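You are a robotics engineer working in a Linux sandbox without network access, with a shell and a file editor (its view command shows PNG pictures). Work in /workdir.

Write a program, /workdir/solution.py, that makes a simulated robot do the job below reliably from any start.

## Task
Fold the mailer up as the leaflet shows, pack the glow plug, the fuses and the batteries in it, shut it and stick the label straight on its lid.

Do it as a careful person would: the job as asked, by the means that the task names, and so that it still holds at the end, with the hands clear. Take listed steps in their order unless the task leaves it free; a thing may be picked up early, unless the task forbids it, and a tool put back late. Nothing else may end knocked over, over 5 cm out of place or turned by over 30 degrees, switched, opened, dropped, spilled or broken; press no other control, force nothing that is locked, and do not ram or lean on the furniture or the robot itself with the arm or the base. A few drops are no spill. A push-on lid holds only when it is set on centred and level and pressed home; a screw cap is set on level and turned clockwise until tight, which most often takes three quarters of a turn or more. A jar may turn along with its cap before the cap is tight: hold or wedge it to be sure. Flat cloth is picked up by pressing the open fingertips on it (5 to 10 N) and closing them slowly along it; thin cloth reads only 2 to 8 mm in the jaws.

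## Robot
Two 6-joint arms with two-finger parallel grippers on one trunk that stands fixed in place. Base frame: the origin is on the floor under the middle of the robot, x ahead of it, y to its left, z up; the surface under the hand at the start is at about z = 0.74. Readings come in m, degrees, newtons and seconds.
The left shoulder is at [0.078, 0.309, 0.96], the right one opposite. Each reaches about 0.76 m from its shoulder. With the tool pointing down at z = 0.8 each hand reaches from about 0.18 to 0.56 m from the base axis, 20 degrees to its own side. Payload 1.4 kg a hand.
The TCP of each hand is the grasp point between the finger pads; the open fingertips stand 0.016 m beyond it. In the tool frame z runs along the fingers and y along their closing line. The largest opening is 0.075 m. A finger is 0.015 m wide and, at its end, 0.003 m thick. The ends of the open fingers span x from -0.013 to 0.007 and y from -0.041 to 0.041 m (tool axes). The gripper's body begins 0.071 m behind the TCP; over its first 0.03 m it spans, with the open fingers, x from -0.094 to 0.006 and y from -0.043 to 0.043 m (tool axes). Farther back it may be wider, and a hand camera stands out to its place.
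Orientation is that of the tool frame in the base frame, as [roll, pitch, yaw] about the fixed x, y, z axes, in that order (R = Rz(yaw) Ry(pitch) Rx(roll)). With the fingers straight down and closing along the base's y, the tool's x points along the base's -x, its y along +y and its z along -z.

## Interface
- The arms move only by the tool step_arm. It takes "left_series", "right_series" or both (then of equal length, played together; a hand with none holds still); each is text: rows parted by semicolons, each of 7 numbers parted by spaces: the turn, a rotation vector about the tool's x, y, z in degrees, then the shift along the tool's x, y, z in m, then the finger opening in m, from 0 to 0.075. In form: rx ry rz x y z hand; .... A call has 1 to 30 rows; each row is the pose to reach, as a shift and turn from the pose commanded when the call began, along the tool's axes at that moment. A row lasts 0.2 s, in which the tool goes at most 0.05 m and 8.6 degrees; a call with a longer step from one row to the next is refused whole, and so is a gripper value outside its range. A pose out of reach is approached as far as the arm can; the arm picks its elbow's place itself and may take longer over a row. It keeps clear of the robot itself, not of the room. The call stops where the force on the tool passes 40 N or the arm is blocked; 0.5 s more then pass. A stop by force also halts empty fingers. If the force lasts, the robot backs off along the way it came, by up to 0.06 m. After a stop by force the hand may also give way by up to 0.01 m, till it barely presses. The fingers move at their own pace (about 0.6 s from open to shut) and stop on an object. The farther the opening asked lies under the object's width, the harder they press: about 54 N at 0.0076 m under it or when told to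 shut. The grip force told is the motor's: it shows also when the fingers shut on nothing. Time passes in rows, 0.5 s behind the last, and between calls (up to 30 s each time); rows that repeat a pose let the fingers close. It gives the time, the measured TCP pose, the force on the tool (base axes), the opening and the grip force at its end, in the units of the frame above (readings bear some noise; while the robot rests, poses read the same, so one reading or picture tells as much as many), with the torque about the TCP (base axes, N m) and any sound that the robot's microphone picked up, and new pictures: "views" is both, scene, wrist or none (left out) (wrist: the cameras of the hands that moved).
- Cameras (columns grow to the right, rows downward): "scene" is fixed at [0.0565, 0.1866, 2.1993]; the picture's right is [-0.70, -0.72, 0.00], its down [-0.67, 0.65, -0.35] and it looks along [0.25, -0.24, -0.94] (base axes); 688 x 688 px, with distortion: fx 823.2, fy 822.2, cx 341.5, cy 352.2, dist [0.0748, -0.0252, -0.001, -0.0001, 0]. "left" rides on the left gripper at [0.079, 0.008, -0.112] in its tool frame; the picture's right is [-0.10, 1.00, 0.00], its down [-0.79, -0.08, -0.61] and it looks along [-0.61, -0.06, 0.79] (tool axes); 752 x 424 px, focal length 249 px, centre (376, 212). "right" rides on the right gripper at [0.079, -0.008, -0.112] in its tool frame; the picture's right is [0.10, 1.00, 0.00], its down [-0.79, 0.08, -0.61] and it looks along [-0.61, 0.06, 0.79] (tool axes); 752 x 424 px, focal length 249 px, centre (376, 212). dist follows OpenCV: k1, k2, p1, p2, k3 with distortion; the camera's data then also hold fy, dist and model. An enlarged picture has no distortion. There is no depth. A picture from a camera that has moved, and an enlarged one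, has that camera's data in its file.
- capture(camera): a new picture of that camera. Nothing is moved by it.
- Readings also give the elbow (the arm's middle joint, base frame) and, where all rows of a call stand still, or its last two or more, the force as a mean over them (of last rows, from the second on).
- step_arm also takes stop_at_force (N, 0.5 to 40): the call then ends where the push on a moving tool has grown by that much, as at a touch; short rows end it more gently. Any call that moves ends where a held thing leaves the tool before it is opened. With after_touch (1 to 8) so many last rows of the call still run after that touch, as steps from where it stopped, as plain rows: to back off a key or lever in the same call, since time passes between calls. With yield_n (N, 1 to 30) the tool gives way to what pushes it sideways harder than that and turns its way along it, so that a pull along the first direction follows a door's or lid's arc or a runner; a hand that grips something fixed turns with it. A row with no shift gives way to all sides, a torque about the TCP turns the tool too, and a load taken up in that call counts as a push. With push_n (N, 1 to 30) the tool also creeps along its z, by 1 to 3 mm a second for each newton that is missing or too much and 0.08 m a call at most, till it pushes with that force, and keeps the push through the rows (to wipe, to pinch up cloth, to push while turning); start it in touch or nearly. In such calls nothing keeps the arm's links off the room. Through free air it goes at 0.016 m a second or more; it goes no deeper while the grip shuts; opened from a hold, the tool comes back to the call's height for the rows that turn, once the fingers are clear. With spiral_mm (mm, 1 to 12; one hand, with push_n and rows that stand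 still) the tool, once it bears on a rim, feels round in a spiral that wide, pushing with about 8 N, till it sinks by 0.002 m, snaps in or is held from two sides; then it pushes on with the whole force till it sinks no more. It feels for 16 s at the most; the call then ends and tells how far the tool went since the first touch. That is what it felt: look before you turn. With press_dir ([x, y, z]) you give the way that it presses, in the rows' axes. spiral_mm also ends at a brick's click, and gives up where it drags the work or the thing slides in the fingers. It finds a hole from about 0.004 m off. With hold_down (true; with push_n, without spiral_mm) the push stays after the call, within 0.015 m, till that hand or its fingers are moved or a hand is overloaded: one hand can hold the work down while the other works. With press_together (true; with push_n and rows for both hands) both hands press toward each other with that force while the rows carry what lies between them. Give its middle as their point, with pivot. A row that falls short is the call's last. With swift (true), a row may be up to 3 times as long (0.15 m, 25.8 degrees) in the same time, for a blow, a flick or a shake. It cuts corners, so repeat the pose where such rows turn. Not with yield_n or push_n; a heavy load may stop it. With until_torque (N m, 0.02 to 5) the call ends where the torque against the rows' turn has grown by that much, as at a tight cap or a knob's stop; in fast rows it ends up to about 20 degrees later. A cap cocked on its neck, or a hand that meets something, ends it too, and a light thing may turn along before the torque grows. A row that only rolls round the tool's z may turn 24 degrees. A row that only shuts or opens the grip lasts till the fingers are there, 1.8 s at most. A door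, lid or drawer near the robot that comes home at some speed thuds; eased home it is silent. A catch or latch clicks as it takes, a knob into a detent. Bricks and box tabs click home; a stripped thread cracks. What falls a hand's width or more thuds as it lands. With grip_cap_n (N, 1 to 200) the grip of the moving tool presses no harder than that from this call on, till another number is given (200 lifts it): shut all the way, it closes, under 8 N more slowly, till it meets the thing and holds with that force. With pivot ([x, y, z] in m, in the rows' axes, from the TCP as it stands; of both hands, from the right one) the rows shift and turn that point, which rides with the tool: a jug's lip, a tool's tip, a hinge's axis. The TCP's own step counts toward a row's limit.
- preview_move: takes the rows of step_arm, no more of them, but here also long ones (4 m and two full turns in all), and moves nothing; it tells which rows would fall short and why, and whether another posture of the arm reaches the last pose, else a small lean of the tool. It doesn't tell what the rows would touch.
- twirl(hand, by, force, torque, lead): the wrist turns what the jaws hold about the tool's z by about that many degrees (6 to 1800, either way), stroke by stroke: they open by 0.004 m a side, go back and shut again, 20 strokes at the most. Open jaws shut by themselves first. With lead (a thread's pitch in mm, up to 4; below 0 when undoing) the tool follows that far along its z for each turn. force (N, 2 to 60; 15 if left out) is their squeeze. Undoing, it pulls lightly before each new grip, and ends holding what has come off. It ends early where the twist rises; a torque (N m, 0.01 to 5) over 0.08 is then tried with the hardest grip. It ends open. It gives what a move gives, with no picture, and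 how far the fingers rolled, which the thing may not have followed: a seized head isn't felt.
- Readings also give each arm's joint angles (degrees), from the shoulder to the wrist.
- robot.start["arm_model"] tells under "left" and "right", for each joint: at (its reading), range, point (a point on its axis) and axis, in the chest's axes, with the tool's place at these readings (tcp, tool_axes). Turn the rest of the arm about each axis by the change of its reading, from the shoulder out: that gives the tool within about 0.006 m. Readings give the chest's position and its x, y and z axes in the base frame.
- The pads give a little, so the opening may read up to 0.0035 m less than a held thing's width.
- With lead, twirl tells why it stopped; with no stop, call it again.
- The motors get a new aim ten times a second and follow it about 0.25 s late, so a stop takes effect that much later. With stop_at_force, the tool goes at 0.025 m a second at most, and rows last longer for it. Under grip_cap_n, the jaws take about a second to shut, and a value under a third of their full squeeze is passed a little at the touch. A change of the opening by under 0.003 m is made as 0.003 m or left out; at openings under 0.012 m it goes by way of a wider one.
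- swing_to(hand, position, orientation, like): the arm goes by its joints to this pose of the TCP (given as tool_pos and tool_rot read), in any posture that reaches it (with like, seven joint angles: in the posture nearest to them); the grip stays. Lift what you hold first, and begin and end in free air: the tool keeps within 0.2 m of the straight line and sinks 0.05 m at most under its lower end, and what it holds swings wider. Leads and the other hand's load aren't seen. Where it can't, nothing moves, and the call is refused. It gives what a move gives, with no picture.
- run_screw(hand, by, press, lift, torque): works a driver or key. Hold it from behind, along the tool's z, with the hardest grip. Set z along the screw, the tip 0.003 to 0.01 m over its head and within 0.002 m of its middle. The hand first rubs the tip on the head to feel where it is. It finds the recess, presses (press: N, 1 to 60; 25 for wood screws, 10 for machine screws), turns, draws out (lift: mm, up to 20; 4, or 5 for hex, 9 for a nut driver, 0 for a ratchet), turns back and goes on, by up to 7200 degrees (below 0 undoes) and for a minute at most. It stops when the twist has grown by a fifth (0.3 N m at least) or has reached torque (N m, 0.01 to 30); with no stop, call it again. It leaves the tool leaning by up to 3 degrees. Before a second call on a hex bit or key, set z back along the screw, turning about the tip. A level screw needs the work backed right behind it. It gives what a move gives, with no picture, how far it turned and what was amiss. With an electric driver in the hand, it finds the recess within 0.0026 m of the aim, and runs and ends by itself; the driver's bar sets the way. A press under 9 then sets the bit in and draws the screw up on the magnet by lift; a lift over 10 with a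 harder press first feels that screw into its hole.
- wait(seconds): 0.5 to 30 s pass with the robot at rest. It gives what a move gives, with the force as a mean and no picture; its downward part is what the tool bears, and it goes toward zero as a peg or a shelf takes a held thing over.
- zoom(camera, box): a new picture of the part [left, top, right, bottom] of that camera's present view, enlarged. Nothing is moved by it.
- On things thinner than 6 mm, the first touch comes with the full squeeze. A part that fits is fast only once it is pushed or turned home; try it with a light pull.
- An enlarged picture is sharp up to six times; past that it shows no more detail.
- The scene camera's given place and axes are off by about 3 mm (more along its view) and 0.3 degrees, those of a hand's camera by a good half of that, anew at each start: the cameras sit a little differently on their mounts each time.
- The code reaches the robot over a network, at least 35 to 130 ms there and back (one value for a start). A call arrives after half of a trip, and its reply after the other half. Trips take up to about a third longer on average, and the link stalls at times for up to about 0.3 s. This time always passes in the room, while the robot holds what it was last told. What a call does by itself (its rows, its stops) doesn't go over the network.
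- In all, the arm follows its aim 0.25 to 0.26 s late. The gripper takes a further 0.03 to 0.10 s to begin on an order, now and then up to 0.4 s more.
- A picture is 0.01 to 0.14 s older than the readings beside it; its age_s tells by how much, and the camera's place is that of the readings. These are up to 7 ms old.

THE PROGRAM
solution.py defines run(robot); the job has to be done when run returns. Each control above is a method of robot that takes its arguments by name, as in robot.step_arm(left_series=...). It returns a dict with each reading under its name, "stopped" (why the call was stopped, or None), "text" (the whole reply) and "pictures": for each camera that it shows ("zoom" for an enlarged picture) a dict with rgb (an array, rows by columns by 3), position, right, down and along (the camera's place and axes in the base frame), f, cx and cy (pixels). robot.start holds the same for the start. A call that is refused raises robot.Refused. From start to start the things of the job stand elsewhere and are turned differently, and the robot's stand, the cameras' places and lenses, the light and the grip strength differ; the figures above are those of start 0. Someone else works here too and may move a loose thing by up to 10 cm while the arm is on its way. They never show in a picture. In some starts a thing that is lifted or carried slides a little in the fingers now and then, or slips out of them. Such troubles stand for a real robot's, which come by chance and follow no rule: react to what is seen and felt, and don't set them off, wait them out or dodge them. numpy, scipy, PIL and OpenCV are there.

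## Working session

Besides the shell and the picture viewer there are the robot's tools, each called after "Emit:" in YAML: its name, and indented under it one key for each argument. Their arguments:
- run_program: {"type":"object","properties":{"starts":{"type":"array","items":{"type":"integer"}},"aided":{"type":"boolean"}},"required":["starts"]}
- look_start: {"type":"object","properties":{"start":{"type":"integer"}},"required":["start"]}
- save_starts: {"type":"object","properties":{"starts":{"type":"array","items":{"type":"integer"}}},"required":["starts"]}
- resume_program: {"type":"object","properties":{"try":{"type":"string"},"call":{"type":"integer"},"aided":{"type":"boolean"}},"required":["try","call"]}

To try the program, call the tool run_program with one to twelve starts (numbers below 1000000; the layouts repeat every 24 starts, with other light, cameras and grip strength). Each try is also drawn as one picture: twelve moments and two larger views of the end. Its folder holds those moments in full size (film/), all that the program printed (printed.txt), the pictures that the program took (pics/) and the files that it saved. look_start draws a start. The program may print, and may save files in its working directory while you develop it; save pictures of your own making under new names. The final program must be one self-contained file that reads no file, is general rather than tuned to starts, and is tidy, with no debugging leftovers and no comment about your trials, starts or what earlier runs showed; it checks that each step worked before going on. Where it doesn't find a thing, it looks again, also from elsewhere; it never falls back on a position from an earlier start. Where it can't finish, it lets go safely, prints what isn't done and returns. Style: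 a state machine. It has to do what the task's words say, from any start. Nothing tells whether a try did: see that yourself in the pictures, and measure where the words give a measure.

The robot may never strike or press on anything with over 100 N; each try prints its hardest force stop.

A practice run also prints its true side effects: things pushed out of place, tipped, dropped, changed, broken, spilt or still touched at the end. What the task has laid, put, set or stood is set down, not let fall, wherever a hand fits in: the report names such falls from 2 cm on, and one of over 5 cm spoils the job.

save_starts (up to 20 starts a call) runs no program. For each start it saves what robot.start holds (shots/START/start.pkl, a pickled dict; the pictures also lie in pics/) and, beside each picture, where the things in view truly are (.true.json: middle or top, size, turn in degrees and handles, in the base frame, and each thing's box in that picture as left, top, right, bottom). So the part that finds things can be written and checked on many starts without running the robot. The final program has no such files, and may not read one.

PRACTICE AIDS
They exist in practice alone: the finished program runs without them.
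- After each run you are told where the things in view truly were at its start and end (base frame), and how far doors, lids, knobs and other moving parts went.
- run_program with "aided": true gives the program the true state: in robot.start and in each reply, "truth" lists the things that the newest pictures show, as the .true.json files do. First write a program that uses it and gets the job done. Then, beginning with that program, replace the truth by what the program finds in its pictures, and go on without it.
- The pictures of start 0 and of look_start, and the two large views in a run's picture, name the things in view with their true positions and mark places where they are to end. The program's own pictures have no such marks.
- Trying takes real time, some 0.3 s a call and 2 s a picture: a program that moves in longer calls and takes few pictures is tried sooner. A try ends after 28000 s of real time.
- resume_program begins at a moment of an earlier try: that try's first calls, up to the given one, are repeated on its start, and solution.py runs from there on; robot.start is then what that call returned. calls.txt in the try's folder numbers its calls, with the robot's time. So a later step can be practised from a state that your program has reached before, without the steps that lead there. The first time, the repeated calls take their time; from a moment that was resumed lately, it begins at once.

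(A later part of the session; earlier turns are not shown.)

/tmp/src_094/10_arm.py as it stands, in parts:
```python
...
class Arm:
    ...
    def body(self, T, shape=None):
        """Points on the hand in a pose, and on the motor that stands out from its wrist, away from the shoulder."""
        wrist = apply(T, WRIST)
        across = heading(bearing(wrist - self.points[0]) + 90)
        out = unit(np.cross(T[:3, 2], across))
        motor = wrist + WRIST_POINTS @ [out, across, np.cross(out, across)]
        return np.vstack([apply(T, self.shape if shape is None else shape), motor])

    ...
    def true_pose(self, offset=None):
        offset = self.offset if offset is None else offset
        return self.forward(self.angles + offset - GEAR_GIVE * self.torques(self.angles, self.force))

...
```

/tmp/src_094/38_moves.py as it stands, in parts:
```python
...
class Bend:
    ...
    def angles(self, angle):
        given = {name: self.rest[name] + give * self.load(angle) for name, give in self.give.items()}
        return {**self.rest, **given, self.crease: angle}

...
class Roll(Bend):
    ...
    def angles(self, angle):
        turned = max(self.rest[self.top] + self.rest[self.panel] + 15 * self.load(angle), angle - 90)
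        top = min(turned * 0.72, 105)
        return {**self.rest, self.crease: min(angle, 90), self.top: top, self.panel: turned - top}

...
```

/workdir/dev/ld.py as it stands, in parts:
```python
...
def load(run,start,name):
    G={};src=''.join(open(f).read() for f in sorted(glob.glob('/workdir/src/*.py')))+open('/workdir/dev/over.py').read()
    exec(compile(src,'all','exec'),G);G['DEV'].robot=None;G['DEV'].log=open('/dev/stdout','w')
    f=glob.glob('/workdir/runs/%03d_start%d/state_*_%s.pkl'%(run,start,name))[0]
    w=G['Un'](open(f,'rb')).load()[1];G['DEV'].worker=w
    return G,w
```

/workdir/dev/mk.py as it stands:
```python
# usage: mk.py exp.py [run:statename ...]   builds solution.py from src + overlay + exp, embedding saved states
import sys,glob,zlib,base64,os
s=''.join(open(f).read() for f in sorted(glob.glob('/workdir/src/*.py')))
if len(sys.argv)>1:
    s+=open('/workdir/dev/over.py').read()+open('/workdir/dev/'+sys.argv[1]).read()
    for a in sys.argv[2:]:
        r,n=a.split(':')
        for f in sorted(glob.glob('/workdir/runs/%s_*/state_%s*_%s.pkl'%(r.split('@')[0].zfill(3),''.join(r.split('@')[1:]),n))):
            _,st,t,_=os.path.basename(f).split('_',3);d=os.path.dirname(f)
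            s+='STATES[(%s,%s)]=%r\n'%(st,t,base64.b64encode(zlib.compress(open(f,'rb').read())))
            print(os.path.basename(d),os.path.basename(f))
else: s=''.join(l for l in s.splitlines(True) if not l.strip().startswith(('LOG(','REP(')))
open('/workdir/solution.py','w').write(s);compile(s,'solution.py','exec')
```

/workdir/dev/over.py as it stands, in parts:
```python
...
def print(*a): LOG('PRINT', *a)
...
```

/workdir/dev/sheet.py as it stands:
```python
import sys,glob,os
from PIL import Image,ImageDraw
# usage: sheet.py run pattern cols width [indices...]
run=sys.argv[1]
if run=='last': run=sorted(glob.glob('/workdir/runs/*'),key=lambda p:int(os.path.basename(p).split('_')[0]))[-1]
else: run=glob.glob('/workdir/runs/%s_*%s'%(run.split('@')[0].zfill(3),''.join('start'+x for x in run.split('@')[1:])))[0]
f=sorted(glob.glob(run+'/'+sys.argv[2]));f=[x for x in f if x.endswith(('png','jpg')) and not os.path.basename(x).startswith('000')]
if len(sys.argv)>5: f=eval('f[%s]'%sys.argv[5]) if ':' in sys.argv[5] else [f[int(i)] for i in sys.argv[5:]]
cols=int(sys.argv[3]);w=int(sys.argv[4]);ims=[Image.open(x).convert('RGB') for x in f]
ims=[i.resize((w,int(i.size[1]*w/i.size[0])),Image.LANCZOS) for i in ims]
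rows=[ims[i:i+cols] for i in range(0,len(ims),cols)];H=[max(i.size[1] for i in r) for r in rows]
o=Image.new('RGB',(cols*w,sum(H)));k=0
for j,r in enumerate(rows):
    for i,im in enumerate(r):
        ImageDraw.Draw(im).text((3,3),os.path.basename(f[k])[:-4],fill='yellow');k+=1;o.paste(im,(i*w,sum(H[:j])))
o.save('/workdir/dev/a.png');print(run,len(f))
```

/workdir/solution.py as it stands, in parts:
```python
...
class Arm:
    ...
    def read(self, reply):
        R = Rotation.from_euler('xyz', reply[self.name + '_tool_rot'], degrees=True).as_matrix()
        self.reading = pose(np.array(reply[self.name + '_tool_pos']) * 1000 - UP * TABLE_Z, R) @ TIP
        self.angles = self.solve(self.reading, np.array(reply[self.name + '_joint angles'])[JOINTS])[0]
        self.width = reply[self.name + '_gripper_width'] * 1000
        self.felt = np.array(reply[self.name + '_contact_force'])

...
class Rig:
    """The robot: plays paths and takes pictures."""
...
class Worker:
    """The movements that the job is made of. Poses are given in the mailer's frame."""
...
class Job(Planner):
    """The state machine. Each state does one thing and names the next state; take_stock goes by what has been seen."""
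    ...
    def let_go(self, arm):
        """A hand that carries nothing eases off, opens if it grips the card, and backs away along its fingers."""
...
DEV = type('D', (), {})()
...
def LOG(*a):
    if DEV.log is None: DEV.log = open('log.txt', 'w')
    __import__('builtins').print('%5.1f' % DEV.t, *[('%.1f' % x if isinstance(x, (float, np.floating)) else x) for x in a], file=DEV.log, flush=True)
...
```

```bash
cd /workdir && cat src/45_goods.py
```

```text
# ---------------------------------------------------------------- handling the cartons and the label

GENTLE = 12     # the grip on a carton
OVERVIEW = pose([0, -25, 95], attitude(180, (180, 12), (-90, 16)))
PLACES_TO_SEARCH = [(470, 300), (290, 230), (290, 470), (480, 500), (660, 380), (620, 140)]      # on a hand's own side


def peeling(style):
    """The poses, in the label's frame, from which a hand looks at it twice, in which it takes it, and that peel it off."""
    camera, lean, tilt = style
    G = pose([0, -29, 0], attitude(camera, (0, lean), (-90, tilt)))
    looks = [shifted(G, UP * up - G[:3, 2] * back) for back, up in ((60, 25), (35, 5))]
    return looks + [shifted(G, v) for v in ([0, 0, 0], [0, 0, 15], [0, -8, 35], [0, -33, 60], [0, -53, 90])]


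def laying(style):
    """The poses that lay the label on the lid, far end first."""
    return [pose([10, 44 - 71 * cos(slope), LID + 1 + 71 * sin(slope)], attitude(style[0], (0, style[1]), (-90, tilt)))
            for slope, tilt in ((49, 45), (35, 48), (20, 50), (4, 52))]


def on_label(x, y):
    return standing(attitude(180, (180, 50)), x, y, LID)


BESIDE_LABEL = standing(leaning(25, 30, 1), 70, 0, LID)


class Packer(Worker):
    """Handles the cartons, with the left hand, and the label, with the right one. Their poses are in the base frame."""

    def __init__(self, robot):
        super().__init__(robot)
        self.load = None        # the carton in the left hand, and the pose in which it was taken

    def spot(self, thing, picture):
        """Notes where a picture just taken shows a thing, and tells whether it does."""
        C = self.mailer.camera(picture)
        T = thing.sight(picture, C)
        LOG('  spot', thing.name, picture.camera, None if T is None else (T[:3, 3], round(bearing(T[:3, 0]))))
        if T is None or not (180 < T[0, 3] < 850 and abs(T[1, 3]) < 680) or picture.camera != 'scene' and gap(C, T)[0] > 600:
            return False
        thing.T = T @ flat_pose(0, 0, 180) if thing is not self.label and thing.T is not None and T[:3, 0] @ thing.T[:3, 0] < 0 else T
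        return True

    def viewpoint(self, arm, place):
        """A free pose from which a hand's camera has this place in the middle of its view, or None."""
        home = bearing(arm.points[0] - place)
        for lean, camera in product((0, 15, 30, 45), (0, 50, -50)):
            R = attitude(home + camera, (home, lean))
            T = pose(place - R[:, 2] * 180, R)
            if arm.posture(T) is not None and self.clearance(arm, [T]) > 25:
                return T
        return None

    def find(self, *things):
        """Seeks things from where the cameras are, then over where they were last seen, then all over the table."""
        for camera in ('scene',) + HANDS if things else ():
            picture = self.rig.picture(camera)
            things = [thing for thing in things if not self.spot(thing, picture)]
            if not things:
                return
        for thing in things:
            arm = self.right if thing is self.label else self.left
            places = [] if thing.T is None else [thing.T[:3, 3]]
            for place in places + [np.array([x, y * arm.side, thing.height]) for x, y in PLACES_TO_SEARCH]:
                if (T := self.viewpoint(arm, place)) is not None:
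                    self.go((arm, T), height=120)
                    if any(self.spot(thing, self.rig.picture(camera)) for camera in (arm.name, 'scene')):
                        break
            else:
                raise Trouble('the %s cannot be found' % thing.name)

    def close_in(self, arm, thing, T, opening, height=100):
        """Takes a hand to a pose near a thing and looks at it from there. Tells whether it lies where it was thought to."""
        before = thing.T
        self.go((arm, T), height=height)
        self.rig.play(Path(arm).grip(opening).dwell(3 if opening else 1))
        if not self.spot(thing, self.rig.picture(arm.name)):
            self.rig.play(self.up(arm, height))
            self.find(thing)
            return False
        return gap(before, thing.T)[0] < 35 and gap(before, thing.T)[1] < 15

    def dragging(self, carton, way):
        """The poses in which shut fingers can drag a carton along a way, or None."""
        arm = self.left
        home = bearing(arm.points[0] - way[0][:3, 3])
        for lean in (15, 0, 30, 42, 54):
            for camera in (0, 50, -50, 95, -95):
                R = attitude(home + camera, (home, lean))
                poses = [standing(R, *T[:2, 3], carton.size[2]) for T in way]
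                keys = [raised(poses[0], 80), *poses[::3], poses[-1], raised(poses[-1], 80)]
                if (all(arm.posture(T) is not None and shelf_distance(arm.body(T)) > 30 for T in keys)
                        and self.clearance(arm, keys, UPPER_POINTS, carton) > 14):
                    return poses
        return None

    def drag(self, carton, poses):
        """Slides a carton over the table with a fingertip that passes these poses."""
        arm, before = self.left, carton.T
        if not self.close_in(arm, carton, raised(poses[0], 75), 0):
            return
        poses = [shifted(T, (carton.T - before)[:3, 3] * [1, 1, 0]) for T in poses]
        self.land((arm, poses))
        start = arm.true_pose()
        self.haul((arm, poses), down=DRAG)
        carton.T = shifted(carton.T, (arm.true_pose() - start)[:3, 3] * [1, 1, 0])
        LOG('dragged', carton.T[:3, 3], arm.true_pose()[2, 3])
        self.lift_off(arm)
        if not self.spot(carton, self.rig.picture(arm.name)):
            self.find(carton)

    def carton_grasp(self, carton, T):
        """The best grasp, in its own frame, on a carton that has this pose; or None if there is none."""
        arm, found = self.left, []
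        fingers = np.vstack([finger_points(carton.size[1] + 22)[::3], HAND_POINTS])
        for lean in carton.leans:
            for camera in (0, 180):
                G = standing(attitude(camera, (camera, lean)), 0, 0, 4 - carton.height)
                poses = [shifted(T @ G, UP * z) for z in (0, 40, 90)]
                if all(arm.posture(step) is not None for step in poses):
                    found.append((min(self.clearance(arm, poses, fingers, carton), 14), -len(found), G))
        return max(found)[2] if found and max(found)[0] > 6 else None

    def pick(self, carton, G):
        arm, width = self.left, carton.size[1]
        if not self.close_in(arm, carton, shifted(carton.T @ G, UP * 70), width + 24):
            return
        T = carton.T @ G
        for z in (22, 0):
            self.rig.play(Path(arm).to(shifted(T, UP * z), rows=3))
            self.rig.settle(arm, shifted(T, UP * z), 2)
        self.rig.play(Path(arm).grip(0).dwell(6), grip_cap_n=GENTLE)
        LOG('gripped', carton.name, arm.width, apply(inv(carton.T), arm.true_pose()[:3, 3]))
        if abs(arm.width - width + 1) > 5:
            raise Trouble('the %s was missed' % carton.name)
        arm.shape = np.vstack([HAND_POINTS, apply(inv(G), carton.corners)])
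        self.load, carton.T = (carton, T), None

    def unload(self, T):
        """Lowers the carton in the hand the last of the way to a pose, and opens the fingers."""
        arm, (carton, _) = self.left, self.load
        self.rig.play(Path(arm).to(T, step=8).by(NO_FORCE, force=-UP * 1.5).dwell(), loaded=True)
        REP('set', arm)
        self.rig.play(Path(arm).to(arm.true_pose()).grip(carton.size[1] + 7).dwell(2))
        self.load, arm.shape = None, HAND_POINTS

    def set_in(self):
        """Sets the carton in the hand down at its place in the mailer."""
        arm, (carton, _) = self.left, self.load
        upper = np.vstack([finger_points(carton.size[1] + 6)[400:], UPPER_POINTS])

        def over(T, z):
            return shifted(T, [0, -max(0, z - 26) / 3, z])

        berths = [shifted(T, UP * (CARD + 1 - (arm.shape @ T[2, :3]).min())) for T in carton.berths()]
        T = max(berths, key=lambda T: min(7, self.clearance(arm, [self.at(over(T, z)) for z in range(0, 81, 10)], upper)))
        self.approach(90, (arm, over(T, 80)), loaded=True)
        for z in (62, 26):
            self.rig.play(Path(arm).to(self.at(over(T, z)), step=12), loaded=True)
            self.rig.settle(arm, self.at(over(T, z)), 2.5, 2)
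        self.unload(self.at(T))
        self.rig.play(Path(arm).to(self.at(over(T, 26)), step=13).to(self.at(over(T, 85))))

    def inspect(self):
        """Looks into the mailer, notes which cartons are in it, and tells the pose of the front one if it shows well."""
        self.approach(0, (self.left, OVERVIEW))
        picture = self.rig.picture('left')
        C = inv(self.mailer.M) @ self.mailer.camera(picture)
        for carton in self.cartons:
            carton.packed = carton.shows_inside(picture, C)
        T = self.cartons[0].sight(picture, pose(-UP * CARD) @ C)
        LOG('inside', [carton.packed for carton in self.cartons], None if T is None else (T[:3, 3], bearing(T[:3, 0])))
        return T

    def nudge(self, T):
        """Pushes the carton that has this pose in the mailer towards the front wall."""
        arm, x, y = self.left, np.clip(T[0, 3], -15, 15), min(T[1, 3] + 21, 22)
        behind = standing(attitude(180, (180, 12), (-90, np.interp(y, [0, 18], [20, 28]))), x, y, CARD + 4)
        pushed = standing(attitude(180, (180, 12), (-90, 13)), x, -15, CARD + 4)
        self.rig.play(Path(arm).to(self.at(shifted(behind, [0, -14, 70]))).to(self.at(shifted(behind, UP * 28)), step=14))
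        self.rig.settle(arm, self.at(shifted(behind, UP * 28)), 2)
        self.rig.play(Path(arm).to(self.at(behind), step=8).dwell().to(self.at(pushed), step=6))
        self.rig.settle(arm, self.at(pushed), 3, 2)
        REP('pushed', arm)
        self.rig.play(Path(arm).by(self.way([0, 7, 0])).by(UP * 25).to(self.at(OVERVIEW)))

    def peel(self, style):
        """Takes the label by its free end and peels it off the feeder. Tells whether it is in the fingers."""
        arm, label, poses = self.right, self.label, peeling(style)
        if not self.close_in(arm, label, label.T @ poses[0], 44, 150):
            return False
        self.rig.play(Path(arm).to(label.T @ poses[1], rows=3))
        self.spot(label, self.rig.picture(arm.name))
        G = label.T @ poses[2]
        astride = shifted(G, -5 * G[:3, 1] * np.sign(G[2, 1]))
        self.rig.play(Path(arm).to(astride, step=12))
        self.rig.settle(arm, astride, 2)
        self.rig.play(Path(arm).to(G).grip(0).dwell(3), grip_cap_n=200)
        path = Path(arm)
        for T in poses[3:]:
            path.to(label.T @ T, step=8)
        self.rig.play(path)
        LOG('peeled', arm.width)
        picture = self.rig.picture(arm.name)
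        return label.sight(picture, self.mailer.camera(picture)) is None

    def lay(self, style):
        """Lays the label in the fingers on the lid, and lets it go while the other hand holds it down."""
        arm, holder, poses = self.right, self.left, laying(style)
        self.rig.play(self.up(arm, 160))
        self.approach(0, (arm, shifted(poses[0], UP * 45)), (holder, shifted(on_label(-100, 45), UP * 60)))
        self.rig.play(Path(arm).to(self.at(shifted(poses[0], UP * 8)), rows=3))
        self.rig.settle(arm, self.at(shifted(poses[0], UP * 8)))
        for T in poses:
            self.rig.play(Path(arm).to(self.at(T), step=6))
        REP('laid', arm)
        self.rig.play(Path(holder).to(self.at(shifted(on_label(8, 34), UP * 25))))
        self.hold(holder, on_label(8, 34), 6)
        across = arm.true_pose()[:3, 1]
        path = Path(arm).grip(16).by(8 * across * np.sign(across[2]), rows=2).dwell(2)
        self.rig.play(path.by(self.way([0, -30, 0]), step=6).by(self.way([30, -20, 40])))

    def smooth(self):
        """Strokes the label down from end to end, while the other hand holds the mailer."""
        arm, holder = self.left, self.right
        self.rig.play(self.up(arm, 85))
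        self.approach(85, (arm, on_label(10, 38)), (holder, BESIDE_LABEL))
        self.hold(holder, BESIDE_LABEL, 16)
        self.hold(arm, on_label(10, 40), 7)
        self.rig.play(Path(arm).to(self.at(on_label(10, -38)), self.way([0, -6, -6]), step=10))
        REP('wiped', arm)
        self.withdraw(120, arm, holder)

    def label_on_lid(self):
        """The label's pose in the mailer's frame as the cameras show it on the lid, or None."""
        for camera in HANDS + ('scene',):
            picture = self.rig.picture(camera)
            T = Label(LID, on_feeder=False).sight(picture, inv(self.mailer.M) @ self.mailer.camera(picture))
            LOG('  on lid', camera, None if T is None else (T[:3, 3], bearing(T[:3, 0])))
            if T is not None and np.linalg.norm(T[:2, 3]) < 90:
                return T
        return None
```

```bash
cd /workdir && ls runs/094_start96/ runs/094_start96/film | grep -v state_ ; ls runs/094_start96/pics | grep png | sed -n 85,100p; grep -n -E 'spot|drag' runs/094_start96/log.txt | head -20 | cut -c1-150; sed -n 345,372p runs/094_start96/calls.txt | cut -c1-100
```

```text
runs/094_start96/:
calls.txt
film
film.png
fit
log.txt
obs
pics
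printed.txt
solution.py

runs/094_start96/film:
00_0s.png
01_46s.png
02_99s.png
03_161s.png
04_253s.png
05_390s.png
06_620s.png
07_766s.png
08_899s.png
09_1099s.png
10_1242s.png
11_1470s.png
273_right.png
289_left.png
290_right.png
291_zoom.png
299_left.png
300_right.png
310_left.png
311_right.png
312_zoom.png
316_left.png
317_right.png
331_left.png
332_right.png
333_zoom.png
336_left.png
337_right.png
3:  0.0   spot glow plug scene (array([433. , 196.5,   9.6]), -45)
4:  0.0   spot fuses scene None
5:  0.0   spot batteries scene (array([542. , 241.5,   8. ]), 122)
6:  0.0   spot label scene (array([ 446.7, -466. ,   75.7]), -60)
9:  7.1   spot fuses scene (array([417.7,  80.7,   8. ]), 119)
13: 13.5 drag batteries [542.  241.5] [563. 368.] [290, 674, 154]
14: 23.4   spot batteries left (array([534.8, 229.8,   4.6]), 125)
18: 37.5 dragged [556.6 363.    4.6] 10.3
19: 41.7   spot batteries left (array([554.5, 358.4,   6.2]), 122)
21: 41.7 drag glow plug [433.  196.5] [475. 456.] [291, 696]
22: 48.8   spot glow plug left (array([424.4, 185.4,   7.7]), 137)
26: 61.8 dragged [473.5 453.2   7.7] 17.2
27: 66.0   spot glow plug left (array([473.4, 458.1,   6.8]), 137)
29: 66.0 drag fuses [417.7  80.7] [365. 456.] [461]
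30: 73.1   spot fuses left (array([405.4,  70.5,   7.9]), 119)
34: 91.0 dragged [356.  450.8   7.9] 16.2
35: 95.3   spot fuses left (array([354.4, 452. ,  10.1]), 120)
169:550.2   spot glow plug scene (array([473.9, 464.3,   9.4]), -45)
170:550.2   spot fuses scene (array([357.6, 453.4,   7.8]), 123)
171:550.2   spot batteries scene (array([555.6, 368.5,   8. ]), 120)
345 507.8 s wait
346 508.6 s swing_to
347 509.6 s wait
348 509.7 s capture
349 509.8 s capture
350 513.8 s step_arm
351 514.8 s step_arm
352 516.1 s step_arm
353 516.2 s zoom
354 518.1 s step_arm
355 519.1 s step_arm
356 520.9 s step_arm
357 520.9 s zoom
358 522.8 s step_arm
359 523.6 s step_arm
360 525.5 s step_arm
361 525.5 s zoom
362 527.0 s step_arm
363 527.8 s step_arm
364 529.6 s step_arm
365 529.6 s zoom
366 530.9 s step_arm
367 531.7 s step_arm
368 533.5 s step_arm
369 534.5 s step_arm
370 538.5 s step_arm
371 538.6 s zoom
372 540.1 s step_arm
```

View /workdir/runs/094_start96/fit/032.jpg

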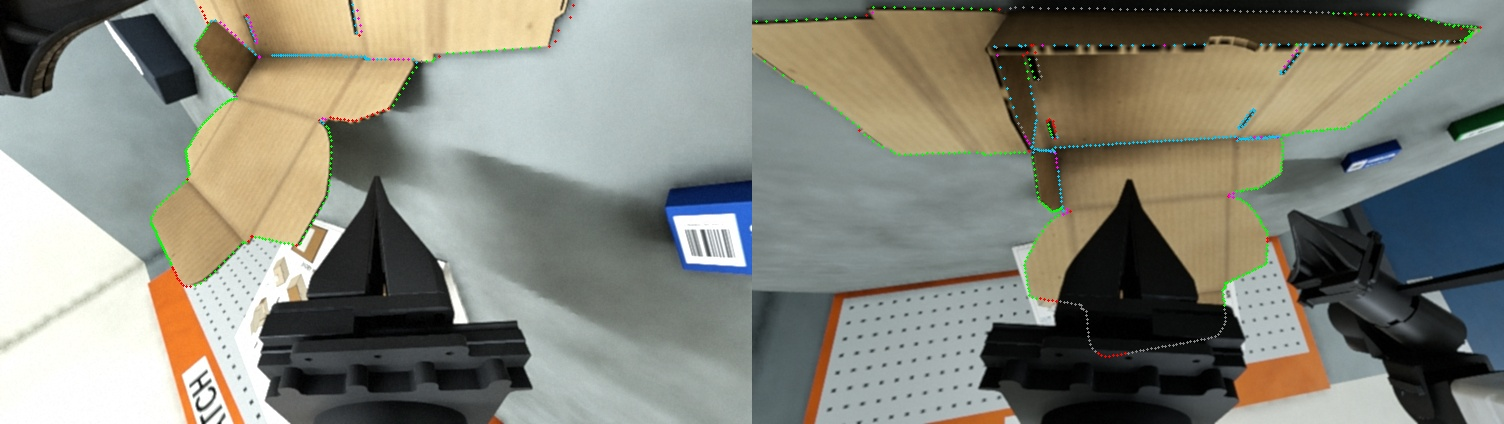

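```bash
cd /workdir && python3 dev/sheet.py 94@96 'pics/3[5-7]*_zoom.png' 3 500 && cat > /tmp/a.py <<'E'
import sys; sys.path.insert(0,'dev')
from ld import *
import glob
print(sorted(glob.glob('runs/094_start96/state_*recover*')))
E
python3 /tmp/a.py; cat dev/ld.py
```

```text
/workdir/runs/094_start96 1
['runs/094_start96/state_96_5161_recover353.pkl', 'runs/094_start96/state_96_5209_recover357.pkl', 'runs/094_start96/state_96_5255_recover361.pkl', 'runs/094_start96/state_96_5296_recover365.pkl', 'runs/094_start96/state_96_5385_recover371.pkl']
# load(run,start,name) -> G, worker
import glob,io,pickle,numpy as np,os
def load(run,start,name):
    G={};src=''.join(open(f).read() for f in sorted(glob.glob('/workdir/src/*.py')))+open('/workdir/dev/over.py').read()
    exec(compile(src,'all','exec'),G);G['DEV'].robot=None;G['DEV'].log=open('/dev/stdout','w')
    f=glob.glob('/workdir/runs/%03d_start%d/state_*_%s.pkl'%(run,start,name))[0]
    w=G['Un'](open(f,'rb')).load()[1];G['DEV'].worker=w
    return G,w
```

View /workdir/dev/a.png

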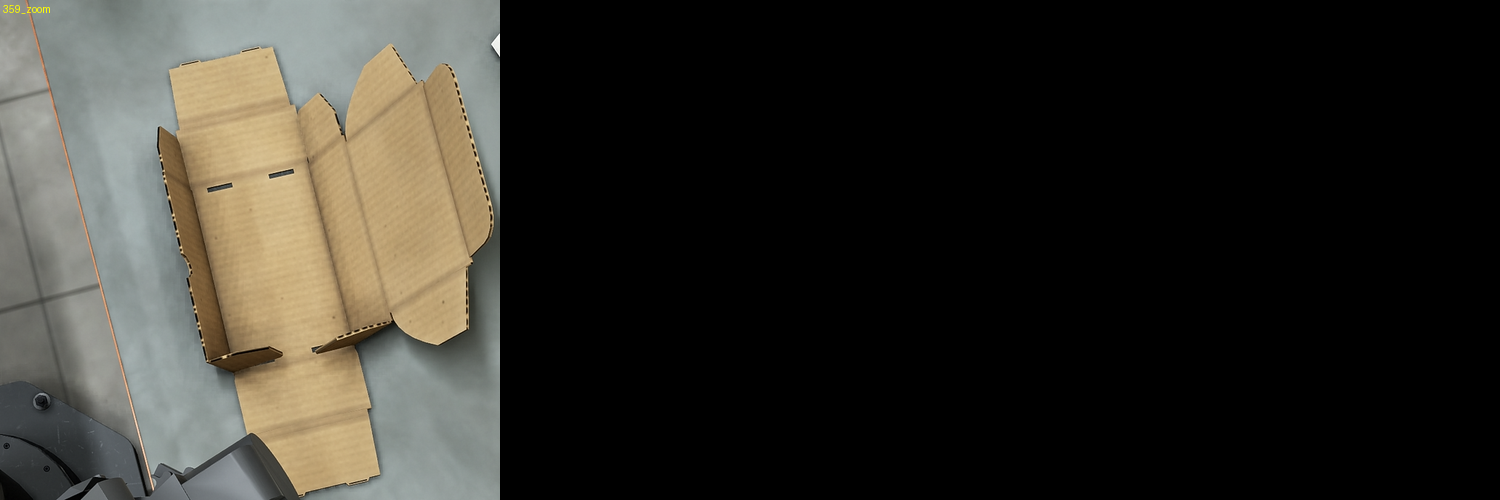

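```bash
cd /workdir && cat > /tmp/a.py <<'E'
import sys; sys.path.insert(0,'dev')
from ld import *
for n in ('recover353','recover357','recover365','recover371'):
    G,w=load(94,96,n); a=w.left
    T=a.true_pose(); X=a.body(T)
    print(n,T[:3,3].round(),a.angles.round(),'F',a.felt,'xmax',X[X[:,0].argmax()].round(),'zmin',X[X[:,2].argmin()].round(), 'wrist',G['apply'](T,G['WRIST']).round())
print(a.low,a.high)
tr=G['Un'](open(glob.glob('runs/094_start96/state_*recover353.pkl')[0],'rb')).load()[5]
for k,v in tr.items():
    if not k.startswith('mailer '): print(k,{a:v[a] for a in v if a in('centre','size','yaw','top')})
E
python3 /tmp/a.py; ls runs/094_start96/pics | grep zoom.png | tr '\n' ' '
```

```text
recover353 [517. 205.   9.] [-3. 81. 35. 67. 45. -9.] F [-0.5  0.2 -2.1] xmax [665. 329. 145.] zmin [514. 207.   7.] wrist [573. 339. 133.]
recover357 [529. 247.  10.] [ -7.  80.  33.  68.  48. -14.] F [-3.3 -0.3 -0.2] xmax [666. 359. 150.] zmin [526. 250.   8.] wrist [574. 374. 145.]
recover365 [531. 287.   9.] [-12.  80.  33.  68.  48. -20.] F [ 3.5  1.8 -0.8] xmax [659. 407. 150.] zmin [528. 290.   7.] wrist [566. 414. 146.]
recover371 [306. 359. 197.] [ -9. -11. 119.  54.  83. -62.] F [1.5 0.4 1.5] xmax [386. 344. 377.] zmin [307. 363. 197.] wrist [293. 343. 387.]
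[-148.  -88.   22.  -88.    2. -118.] [173. 118. 175.  88. 178. 118.]
mailer {'centre': [0.444, 0.054, 0.741], 'size': [0.186, 0.113, 0.003], 'yaw': -92.0}
glow plug {'centre': [0.484, 0.456, 0.749], 'size': [0.1, 0.022, 0.019], 'yaw': -44.0}
fuses {'centre': [0.367, 0.448, 0.748], 'size': [0.06, 0.04, 0.016], 'yaw': 119.0}
batteries {'centre': [0.565, 0.359, 0.748], 'size': [0.05, 0.036, 0.016], 'yaw': -59.0}
label {'centre': [0.449, -0.469, 0.815], 'size': [0.062, 0.084, 0.0], 'yaw': -60.0}
label feeder {'centre': [0.484, -0.448, 0.777], 'size': [0.12, 0.118, 0.075], 'yaw': -60.0}
009_zoom.png 014_zoom.png 039_zoom.png 059_zoom.png 082_zoom.png 1002_zoom.png 1025_zoom.png 1045_zoom.png 1069_zoom.png 1087_zoom.png 1093_zoom.png 112_zoom.png 133_zoom.png 159_zoom.png 185_zoom.png 213_zoom.png 247_zoom.png 268_zoom.png 291_zoom.png 312_zoom.png 333_zoom.png 359_zoom.png 384_zoom.png 396_zoom.png 400_zoom.png 404_zoom.png 408_zoom.png 414_zoom.png 430_zoom.png 447_zoom.png 470_zoom.png 495_zoom.png 517_zoom.png 539_zoom.png 557_zoom.png 599_zoom.png 616_zoom.png 665_zoom.png 683_zoom.png 709_zoom.png 729_zoom.png 748_zoom.png 754_zoom.png 778_zoom.png 793_zoom.png 800_zoom.png 818_zoom.png 832_zoom.png 839_zoom.png 879_zoom.png 918_zoom.png 958_zoom.png 983_zoom.png 
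```

```bash
cd /workdir && ls runs/094_start96/pics | grep -E '^(3[89]|4[0-3])[0-9]_.*png' | tr '\n' ' '; python3 - <<'E'
import cv2,glob,numpy as np
f=sorted(glob.glob('runs/094_start96/pics/4[0-3]?_scene.png'))
a=cv2.imread(f[0]); b=cv2.resize(cv2.imread('runs/094_start96/pics/396_zoom.png'),(688,688))
cv2.imwrite('dev/a.png',np.hstack([a,b]))
E
```

```text
382_left.png 383_right.png 384_zoom.png 390_left.png 391_right.png 396_zoom.png 400_zoom.png 404_zoom.png 408_zoom.png 414_zoom.png 427_left.png 428_right.png 429_scene.png 430_zoom.png 435_left.png 436_right.png 
```

View /workdir/dev/a.png

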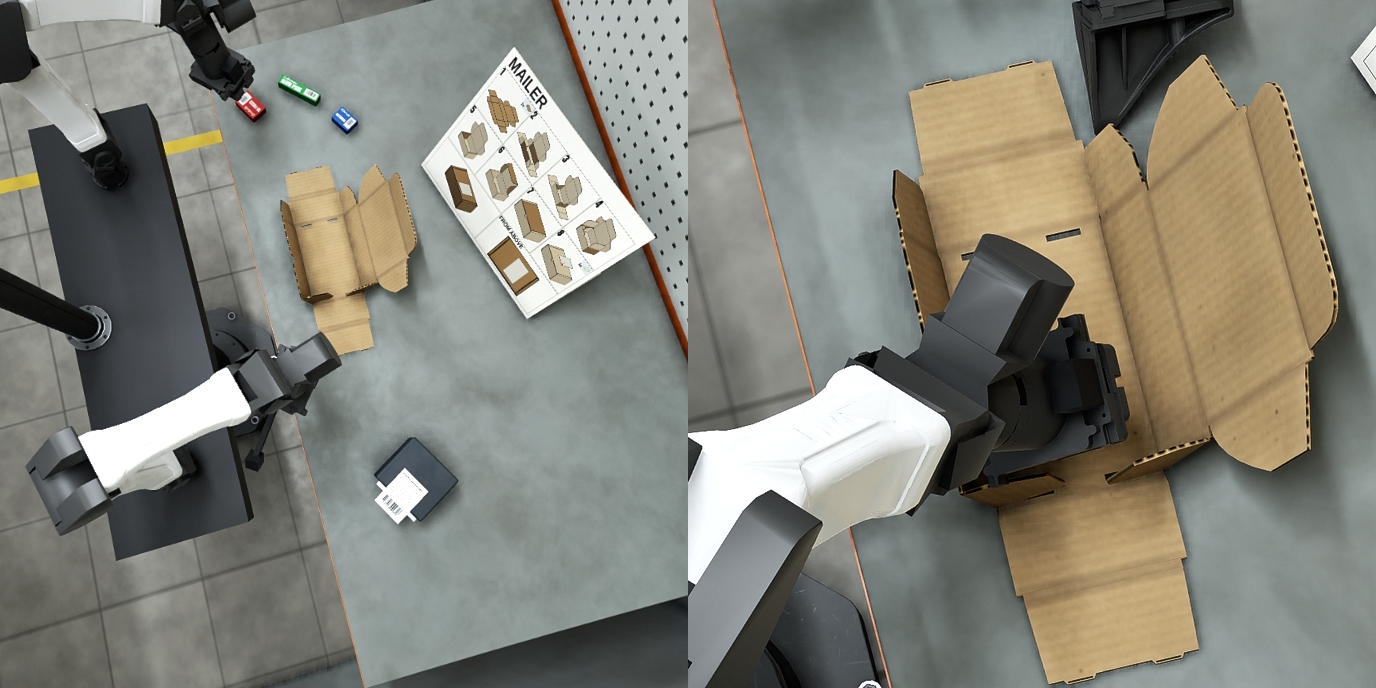

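```bash
cd /workdir && cat dev/x9.py dev/x10.py && sed -n 145,166p runs/094_start96/log.txt | cut -c1-260
```

```text
_step=Job.step
def step(self,state):
    n=DEV.n;t=time.time();A=dict(self.angles);new=_step(self,state)
    if DEV.n>n or getattr(DEV,'dry',0) and state!='take_stock' and time.time()-t>1:
        DEV.states=getattr(DEV,'states',0)+1;M=self.mailer.M;T=true_angles()
        LOG('--',state,*(['>',new] if new!='take_stock' else []),'|',*['%s=%.0f%s'%(short(k),v,'(%.0f)'%T[k] if k in T else '') for k,v in self.angles.items() if abs(v-A[k])>3 or abs(v-T.get(k,v))>6],'@%.0f,%.0f,%.0f'%(M[0,3],M[1,3],bearing(M[:3,0])),*([true_place()] if T else []),'c%d'%(DEV.n+DEV.snap))
        if not getattr(DEV,'dry',0):
            if DEV.snap: SNAP(230)
            SAVE('%s%d'%(new,DEV.n))
    return 'done' if new in DEV.stop else new
Job.step=step;DEV.stop=();DEV.snap=True
def experiment(robot):
    w,name=begin(robot,Job)
    if name: Job.survey=lambda self:name.rstrip('0123456789').replace('done','take_stock')
    w.run()
_step=Job.step
def step(self,state):
    n=DEV.n;t=time.time();A=dict(self.angles);new=_step(self,state)
    if DEV.n>n or getattr(DEV,'dry',0) and state!='take_stock' and time.time()-t>1:
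        DEV.states=getattr(DEV,'states',0)+1;M=self.mailer.M;T=true_angles()
        LOG('--',state,*(['>',new] if new!='take_stock' else []),'|',*['%s=%.0f%s'%(short(k),v,'(%.0f)'%T[k] if k in T else '') for k,v in self.angles.items() if abs(v-A[k])>3 or abs(v-T.get(k,v))>6],'@%.0f,%.0f,%.0f'%(M[0,3],M[1,3],bearing(M[:3,0])),*([true_place()] if T else []),'c%d'%(DEV.n+DEV.snap))
        if not getattr(DEV,'dry',0):
            if DEV.snap: SNAP(230)
            SAVE('%s%d'%(new,DEV.n))
    return 'done' if new in DEV.stop else new
Job.step=step;DEV.stop=();DEV.snap=True
def experiment(robot):
    w,name=begin(robot,Job)
    if name: Job.survey=lambda self:name.rstrip('0123456789').replace('done','take_stock')
    w.run()
_make=Job.make
def make(self,move):
    _make(self,move);return 'done'
Job.make=make
493.3   see30 lr ok 609/43 d-1,2,1 ba=59(59) LB=1(1)
500.6   see31 lr ok 372/23 d-1,0,0 fr=67() LB=-3()
500.6 -- fold_ears | ba=59 LB=-3 @430,62,-90 @444,54,-92 t0 c342
507.8 RESYNC left 0.0 [17.9 -0.3 -4.9]
509.6   see32 lr ok 681/84 d4,-3,-1 fr=70(69) LB=1(1)
514.8 hold r [37.4 -7.5  6.8] aim [35.  -2.   6.5] F [ 1.4 -4.3 22.8] | fr=69 ba=59 RF=89 RB=81 @444,54,-92 t0
516.1 STOPPED stopped in row 3 (left hand): the force on the tool passed its limit at 40 N (the readings are from after the stop); the commanded pose is now the measured one
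516.1 TROUBLE fold_ears stopped in row 3 (left hand): the force on the tool passed its limit at 40 N (the readings are from after the stop); the commanded pose is now the measured one
516.1 -- fold_ears > recover | fr=70(69) @434,59,-91 @444,54,-92 t0 c353
520.9 STOPPED stopped in row 6 (left hand): the force on the tool passed its limit at 40 N (the readings are from after the stop); the commanded pose is now the measured one
520.9 TROUBLE recover stopped in row 6 (left hand): the force on the tool passed its limit at 40 N (the readings are from after the stop); the commanded pose is now the measured one
520.9 -- recover > recover | @434,59,-91 @443,53,-92 t0 c357
525.5 STOPPED stopped in row 6 (left hand): the force on the tool passed its limit at 40 N (the readings are from after the stop); the commanded pose is now the measured one
525.5 TROUBLE recover stopped in row 6 (left hand): the force on the tool passed its limit at 40 N (the readings are from after the stop); the commanded pose is now the measured one
525.5 -- recover > recover | @434,59,-91 @443,53,-92 t0 c361
529.6 STOPPED stopped in row 6 (left hand): the force on the tool passed its limit at 40 N (the readings are from after the stop); the commanded pose is now the measured one
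529.6 TROUBLE recover stopped in row 6 (left hand): the force on the tool passed its limit at 40 N (the readings are from after the stop); the commanded pose is now the measured one
529.6 -- recover > recover | @434,59,-91 @443,53,-92 t0 c365
538.5 STOPPED stopped in row 13 (left hand): the arm was blocked; the commanded pose is now the measured one
538.5 TROUBLE recover stopped in row 13 (left hand): the arm was blocked; the commanded pose is now the measured one
538.5 -- recover > recover | @434,59,-91 @443,53,-92 t0 c371
546.5 RESYNC left 1.0 [-11.5  -4.4  -7.7]
```

```bash
cd /workdir && cat dev/x10.py > dev/x13.py && cat >> dev/x13.py <<'E'
_take=Rig.take
def take(self,reply):
    r=_take(self,reply);a=self.arms['left']
    if 'pictures' not in reply or not reply['pictures']: LOG('    L',a.reading[:3,3],'cmd',a.command[:3,3],'q',a.angles,'aim',a.aim-a.offset,'F',a.felt,'el',reply.get('left_elbow'))
    return r
Rig.take=take
_rec=Job.recover
def recover(self):
    DEV.trace=(0,1); self.let_go(self.left); return 'done'
Job.recover=recover
_touch=Worker.hold
def hold(self,*a):
    _touch(self,*a); DEV.trace=(0,1)
Worker.hold=hold
E
python3 dev/mk.py x13.py 94@96:take_stock342 && python3 -c "import ast;ast.parse(open('solution.py').read())"
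```

```text
094_start96 state_96_5006_take_stock342.pkl
```

Emit:
resume_program:
  try: "094_start96"
  call: 342
  aided: true

```text
start 96: the program ran to its end; ended at 529 s after 28 calls; force stops 2, the hardest at 40 N; side effects: none; picture: runs/095_start96/film.png
truly, at the start (base frame, m): mailer middle [0.489, -0.136, 0.741], turned -125.0 degrees; glow plug middle [0.439, 0.194, 0.749], turned -45.0 degrees; mailer inside top [0.493, -0.139, 0.743], turned -125.0 degrees; fuses middle [0.422, 0.079, 0.748], turned 117.0 degrees; batteries middle [0.548, 0.236, 0.748], turned -57.0 degrees; label middle [0.449, -0.469, 0.815], turned -60.0 degrees; mailer right front ear middle [0.355, -0.182, 0.741], turned to -0.0 degrees (shut 90.0, open 0.0); mailer front wall middle [0.42, -0.087, 0.741], turned to 0.0 degrees (shut 90.0, open 0.0); mailer right outer wall middle [0.419, -0.237, 0.741], turned to -0.0 degrees (shut 90.0, open 0.0); mailer right wall top middle [0.401, -0.263, 0.741], turned to 0.0 degrees (shut 90.0, open 0.0); mailer right inner wall middle [0.382, -0.289, 0.741], turned to 0.0 degrees (shut 90.0, open 0.0); mailer right back ear middle [0.493, -0.279, 0.741], turned to 0.0 degrees (shut 90.0, open 0.0); mailer left front ear middle [0.486, 0.006, 0.741], turned to -0.0 degrees (shut 90.0, open 0.0); mailer back wall middle [0.56, -0.185, 0.741], turned to -0.0 degrees (shut 90.0, open 0.0); mailer left outer wall middle [0.56, -0.036, 0.741], turned to -0.0 degrees (shut 90.0, open 0.0); mailer left wall top middle [0.578, -0.009, 0.741], turned to 0.0 degrees (shut 90.0, open 0.0)
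truly, at the end (base frame, m): mailer middle [0.444, 0.054, 0.741], turned -92.0 degrees; glow plug middle [0.484, 0.456, 0.749], turned -44.0 degrees; fuses middle [0.367, 0.448, 0.748], turned 119.0 degrees; batteries middle [0.565, 0.359, 0.748], turned -59.0 degrees; label middle [0.449, -0.469, 0.815], turned -60.0 degrees; mailer right front ear middle [0.398, -0.034, 0.776], turned to 89.3 degrees (shut 90.0, open 0.0); mailer front wall middle [0.378, 0.057, 0.768], turned to 68.6 degrees (shut 90.0, open 0.0); mailer right outer wall middle [0.44, -0.068, 0.742], turned to 0.0 degrees (shut 90.0, open 0.0); mailer right back ear middle [0.491, -0.041, 0.778], turned to 80.7 degrees (shut 90.0, open 0.0); mailer back wall middle [0.516, 0.052, 0.766], turned to 58.8 degrees (shut 90.0, open 0.0); mailer right wall top middle [0.439, -0.101, 0.742], turned to -0.0 degrees (shut 90.0, open 0.0); mailer right inner wall middle [0.438, -0.132, 0.742], turned to 0.0 degrees (shut 90.0, open 0.0); mailer lid middle [0.56, 0.05, 0.838], turned to -0.6 degrees (shut 90.0, open 0.0); mailer left front ear middle [0.382, 0.171, 0.767], turned to -1.0 degrees (shut 90.0, open 0.0); mailer left outer wall middle [0.449, 0.177, 0.742], turned to 0.0 degrees (shut 90.0, open 0.0); mailer right lid wing middle [0.557, -0.053, 0.839], turned to 0.1 degrees (shut 90.0, open 0.0)
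truly, parts that move: mailer right front ear turns from 90 (shut) to 0 (open) degrees: -0 at the start, -4.1 to 156.4 on the way, 89.3 at the end; mailer front wall turns from 90 (shut) to 0 (open) degrees: 0 at the start, 0 to 136.7 on the way, 68.6 at the end; mailer right outer wall turns from 90 (shut) to 0 (open) degrees: -0 at the start, -0 to -0 on the way, 0 at the end; mailer right wall top turns from 90 (shut) to 0 (open) degrees: 0 at the start, 0 to 0 on the way, -0 at the end; mailer right inner wall turns from 90 (shut) to 0 (open) degrees: 0 at the start, 0 to 0 on the way, 0 at the end; mailer right back ear turns from 90 (shut) to 0 (open) degrees: 0 at the start, -0.1 to 142.8 on the way, 80.7 at the end; mailer left front ear turns from 90 (shut) to 0 (open) degrees: -0 at the start, -4.1 to -0 on the way, -1 at the end; mailer back wall turns from 90 (shut) to 0 (open) degrees: -0 at the start, -0.1 to 132.6 on the way, 58.8 at the end
```

```bash
cd /workdir && cut -c1-200 runs/095_start96/log.txt | sed 's/  */ /g' | grep -v '^[0-9.]* r[0-9]'
```

```text
502.3 resumed (96, 5006) take_stock342
505.6 L [552.8 213.5 75.3] cmd [327.8 371.6 206.7] q [ -3.3 72.8 32.1 73.3 48.2 -11.5] aim [ -3.5 73.9 30.5 75. 46.7 -10.1] F [-6.1 -0.2 0.2] el [0.332, 0.316, 1.038]
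506.7 L [571.8 210.3 76.4] cmd [547.8 204.9 75.5] q [-3.3 73.6 30.5 69.3 47. -9.9] aim [ -3.5 73.9 30.5 75. 46.7 -10.1] F [-9.1 -1.6 0.1] el [0.3331, 0.3161, 1.0341]
507.8 L [574.4 210.8 74.5] cmd [547.8 204.9 75.5] q [ -3.3 73.8 30.5 68.5 47. -10.1] aim [ -3.5 73.9 30.5 75. 46.7 -10.1] F [-8.3 -1. -0.7] el [0.3331, 0.3161, 1.0341]
507.8 RESYNC left 0.0 [23.3 0.7 -5.9]
508.6 L [570.8 212.3 70.3] cmd [547.8 204.9 75.5] q [ -3.5 73.9 31.4 68.6 47. -10.1] aim [ -3.5 73.9 30.5 75. 46.7 -10.1] F [-7.2 -1. -1.8] el [0.3331, 0.316, 1.0331]
509.6 L [562.3 211.8 61.5] cmd [547.8 204.9 75.5] q [ -3.5 73.9 33.5 68.6 47. -10.1] aim [ -3.5 73.9 30.5 75. 46.7 -10.1] F [-19.9 -3.1 -2.8] el [0.3328, 0.3171, 1.0329]
510.7 L [562.3 211.8 61.5] cmd [547.8 204.9 75.5] q [ -3.5 73.9 33.5 68.6 47. -10.1] aim [ -3.5 73.9 30.5 75. 46.7 -10.1] F [-19.2 -3.9 -2.2] el [0.3328, 0.3171, 1.0329]
510.7 see32 lr ok 680/81 d5,-3,-1 fr=70(69) LB=1(1)
514.8 L [562.2 211.8 61.4] cmd [550. 210.8 77.8] q [ -3.5 73.9 33.6 68.5 47. -10.1] aim [ -3.5 73.9 33.5 68.6 47. -10.1] F [-20.1 -3.5 -2.4] el [0.3328, 0.3171, 1.0329]
515.8 L [562.2 211.8 61.3] cmd [550. 210.8 77.8] q [ -3.5 73.9 33.6 68.5 47. -10.1] aim [ -3.5 73.9 33.5 68.6 47. -10.1] F [-20. -3.7 -2.6] el [0.3328, 0.3171, 1.0329]
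515.8 hold r [36.5 -7.7 7.1] aim [35. -2. 6.5] F [ 1.4 -3.2 18.7] | fr=69 ba=59 RF=89 RB=81 @444,54,-92 t0
517.1 STOPPED stopped in row 1 (left hand): the force on the tool passed its limit at 40 N (the readings are from after the stop); the commanded pose is now the measured one
517.1 L [538.2 206.2 2.9] cmd [550. 210.8 77.8] q [-3.5 80.9 34.9 67.4 45.3 -9.3] aim [ -3.4 82.3 21.1 75. 46.3 -10. ] F [ 2.8 1.6 -2.4] el [0.3399, 0.3171, 1.0021]
517.1 TROUBLE fold_ears stopped in row 1 (left hand): the force on the tool passed its limit at 40 N (the readings are from after the stop); the commanded pose is now the measured one
517.1 -- fold_ears > recover | @434,59,-91 @444,54,-92 t0 c354
518.0 L [543.3 204.5 8.7] cmd [538.2 206.2 2.9] q [-3.2 80.5 34. 67.3 45.7 -9.4] aim [-3.5 80.9 34.9 67.4 45.3 -9.3] F [ 6.6 1.6 -1.9] el [0.34, 0.3151, 1.0038]
518.8 L [541.1 204. 7.2] cmd [535.5 200.4 0.7] q [-3.1 80.6 34.1 67.6 45.8 -9.5] aim [-3.5 80.9 34.9 67.4 45.3 -9.3] F [ 5.5 1.8 -2.1] el [0.34, 0.3151, 1.0038]
519.8 L [555.3 226.7 33.5] cmd [535.5 200.4 0.7] q [ -5.3 78.2 32. 69.5 46.3 -12. ] aim [ -5.2 81.6 28.9 74.3 45.6 -11.7] F [-5.7 -1.5 0.1] el [0.3371, 0.3259, 1.0138]
520.6 L [563.4 240.9 33.8] cmd [537.4 227.7 16.6] q [ -6.6 76.9 33.6 67. 46.9 -13.6] aim [ -6.9 83.2 21.1 81.6 45.9 -13.6] F [-29.8 -6.6 -2. ] el [0.3349, 0.3319, 1.02]
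521.4 L [557.7 254.4 39.3] cmd [531.4 242.7 30.6] q [ -7.9 75.9 34.1 69. 48.2 -13.2] aim [ -8.2 80.5 21.1 82.5 47.7 -12.8] F [-22.1 -6.5 -4.4] el [0.3331, 0.3381, 1.0249]
522.2 L [573.2 269.7 73. ] cmd [542.8 258.4 67.8] q [ -8.9 71.7 33.6 68.6 50.2 -11.7] aim [ -9.4 77.5 21.1 82.5 50. -11.3] F [-21.9 -6.1 -5.3] el [0.3268, 0.3421, 1.0431]
523.1 STOPPED stopped in row 2 (left hand): the force on the tool passed its limit at 40 N (the readings are from after the stop); the commanded pose is now the measured one
523.1 L [563.8 270.3 58.9] cmd [549.5 273.9 87.4] q [ -9.1 72.8 34.7 69.1 50.5 -11.5] aim [-8.7 74.1 21.1 82.5 52.2 -8.4] F [ 6.3 1.9 -1.7] el [0.3289, 0.343, 1.038]
523.1 TROUBLE recover stopped in row 2 (left hand): the force on the tool passed its limit at 40 N (the readings are from after the stop); the commanded pose is now the measured one
523.1 -- recover > recover | @434,59,-91 @444,54,-92 t0 c362
524.1 L [572.6 269.1 69.5] cmd [563.8 270.3 58.9] q [ -8.8 72.1 33.4 68.7 50.5 -11.3] aim [ -9.1 72.8 34.7 69.1 50.5 -11.5] F [ 7.6 2.2 -1.1] el [0.328, 0.3419, 1.0409]
524.9 L [571.9 269.3 75.5] cmd [567.7 268.2 72. ] q [ -8.9 70.8 34.8 68.3 50.5 -11.1] aim [ -9.1 72.8 34.7 69.1 50.5 -11.5] F [ 6.3 1.6 -0.8] el [0.326, 0.3412, 1.048]
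525.7 L [582.5 288.5 102.8] cmd [567.7 268.2 72. ] q [-10.7 69.8 30.1 71. 50.6 -13. ] aim [-10.6 74.2 27.1 76.6 50.6 -13.5] F [-6.1 -0.9 -0.3] el [0.3231, 0.3489, 1.052]
526.6 L [581.9 307. 92.4] cmd [560.1 290.3 74.2] q [-12.6 69.8 32.2 69.2 50.5 -15.1] aim [-12.3 74.7 21.1 82.5 50.5 -15.1] F [-22.8 -8.3 -4. ] el [0.3209, 0.358, 1.0509]
527.6 L [579.6 317.5 104.5] cmd [552.2 299.9 91.5] q [-13.5 67.2 34.1 69.1 52.1 -12.9] aim [-13.2 71.7 21.1 82.5 52.8 -13.1] F [-30.9 -10.4 -9. ] el [0.316, 0.3611, 1.0621]
528.4 L [588. 332. 145.8] cmd [559.7 317.6 128.9] q [-14.5 63.8 31.1 70.8 53.6 -11.8] aim [-14.3 68.7 21.1 82.5 54.4 -11.9] F [-11.3 -4.3 -4. ] el [0.309, 0.3639, 1.077]
529.2 L [589. 334.6 147.5] cmd [562.4 332. 151. ] q [-14.6 63.8 30.4 71. 53.9 -11.6] aim [-14.3 68.7 21.1 82.5 54.4 -11.9] F [-10.6 -4.6 -5.7] el [0.308, 0.3651, 1.0771]
529.2 -- recover > done | @434,59,-91 @444,54,-92 t0 c370
529.2 PRINT Not done: folding the ears in
529.2 PRINT Not done: rolling the side walls in
529.2 PRINT Not done: packing the goods
529.2 PRINT Not done: folding the wings of the lid
529.2 PRINT Not done: folding the tuck flap
529.2 PRINT Not done: shutting the lid
529.2 PRINT Not done: peeling the label off
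529.2 PRINT Not done: laying the label on the lid
529.2 PRINT Not done: sticking the label down straight
```

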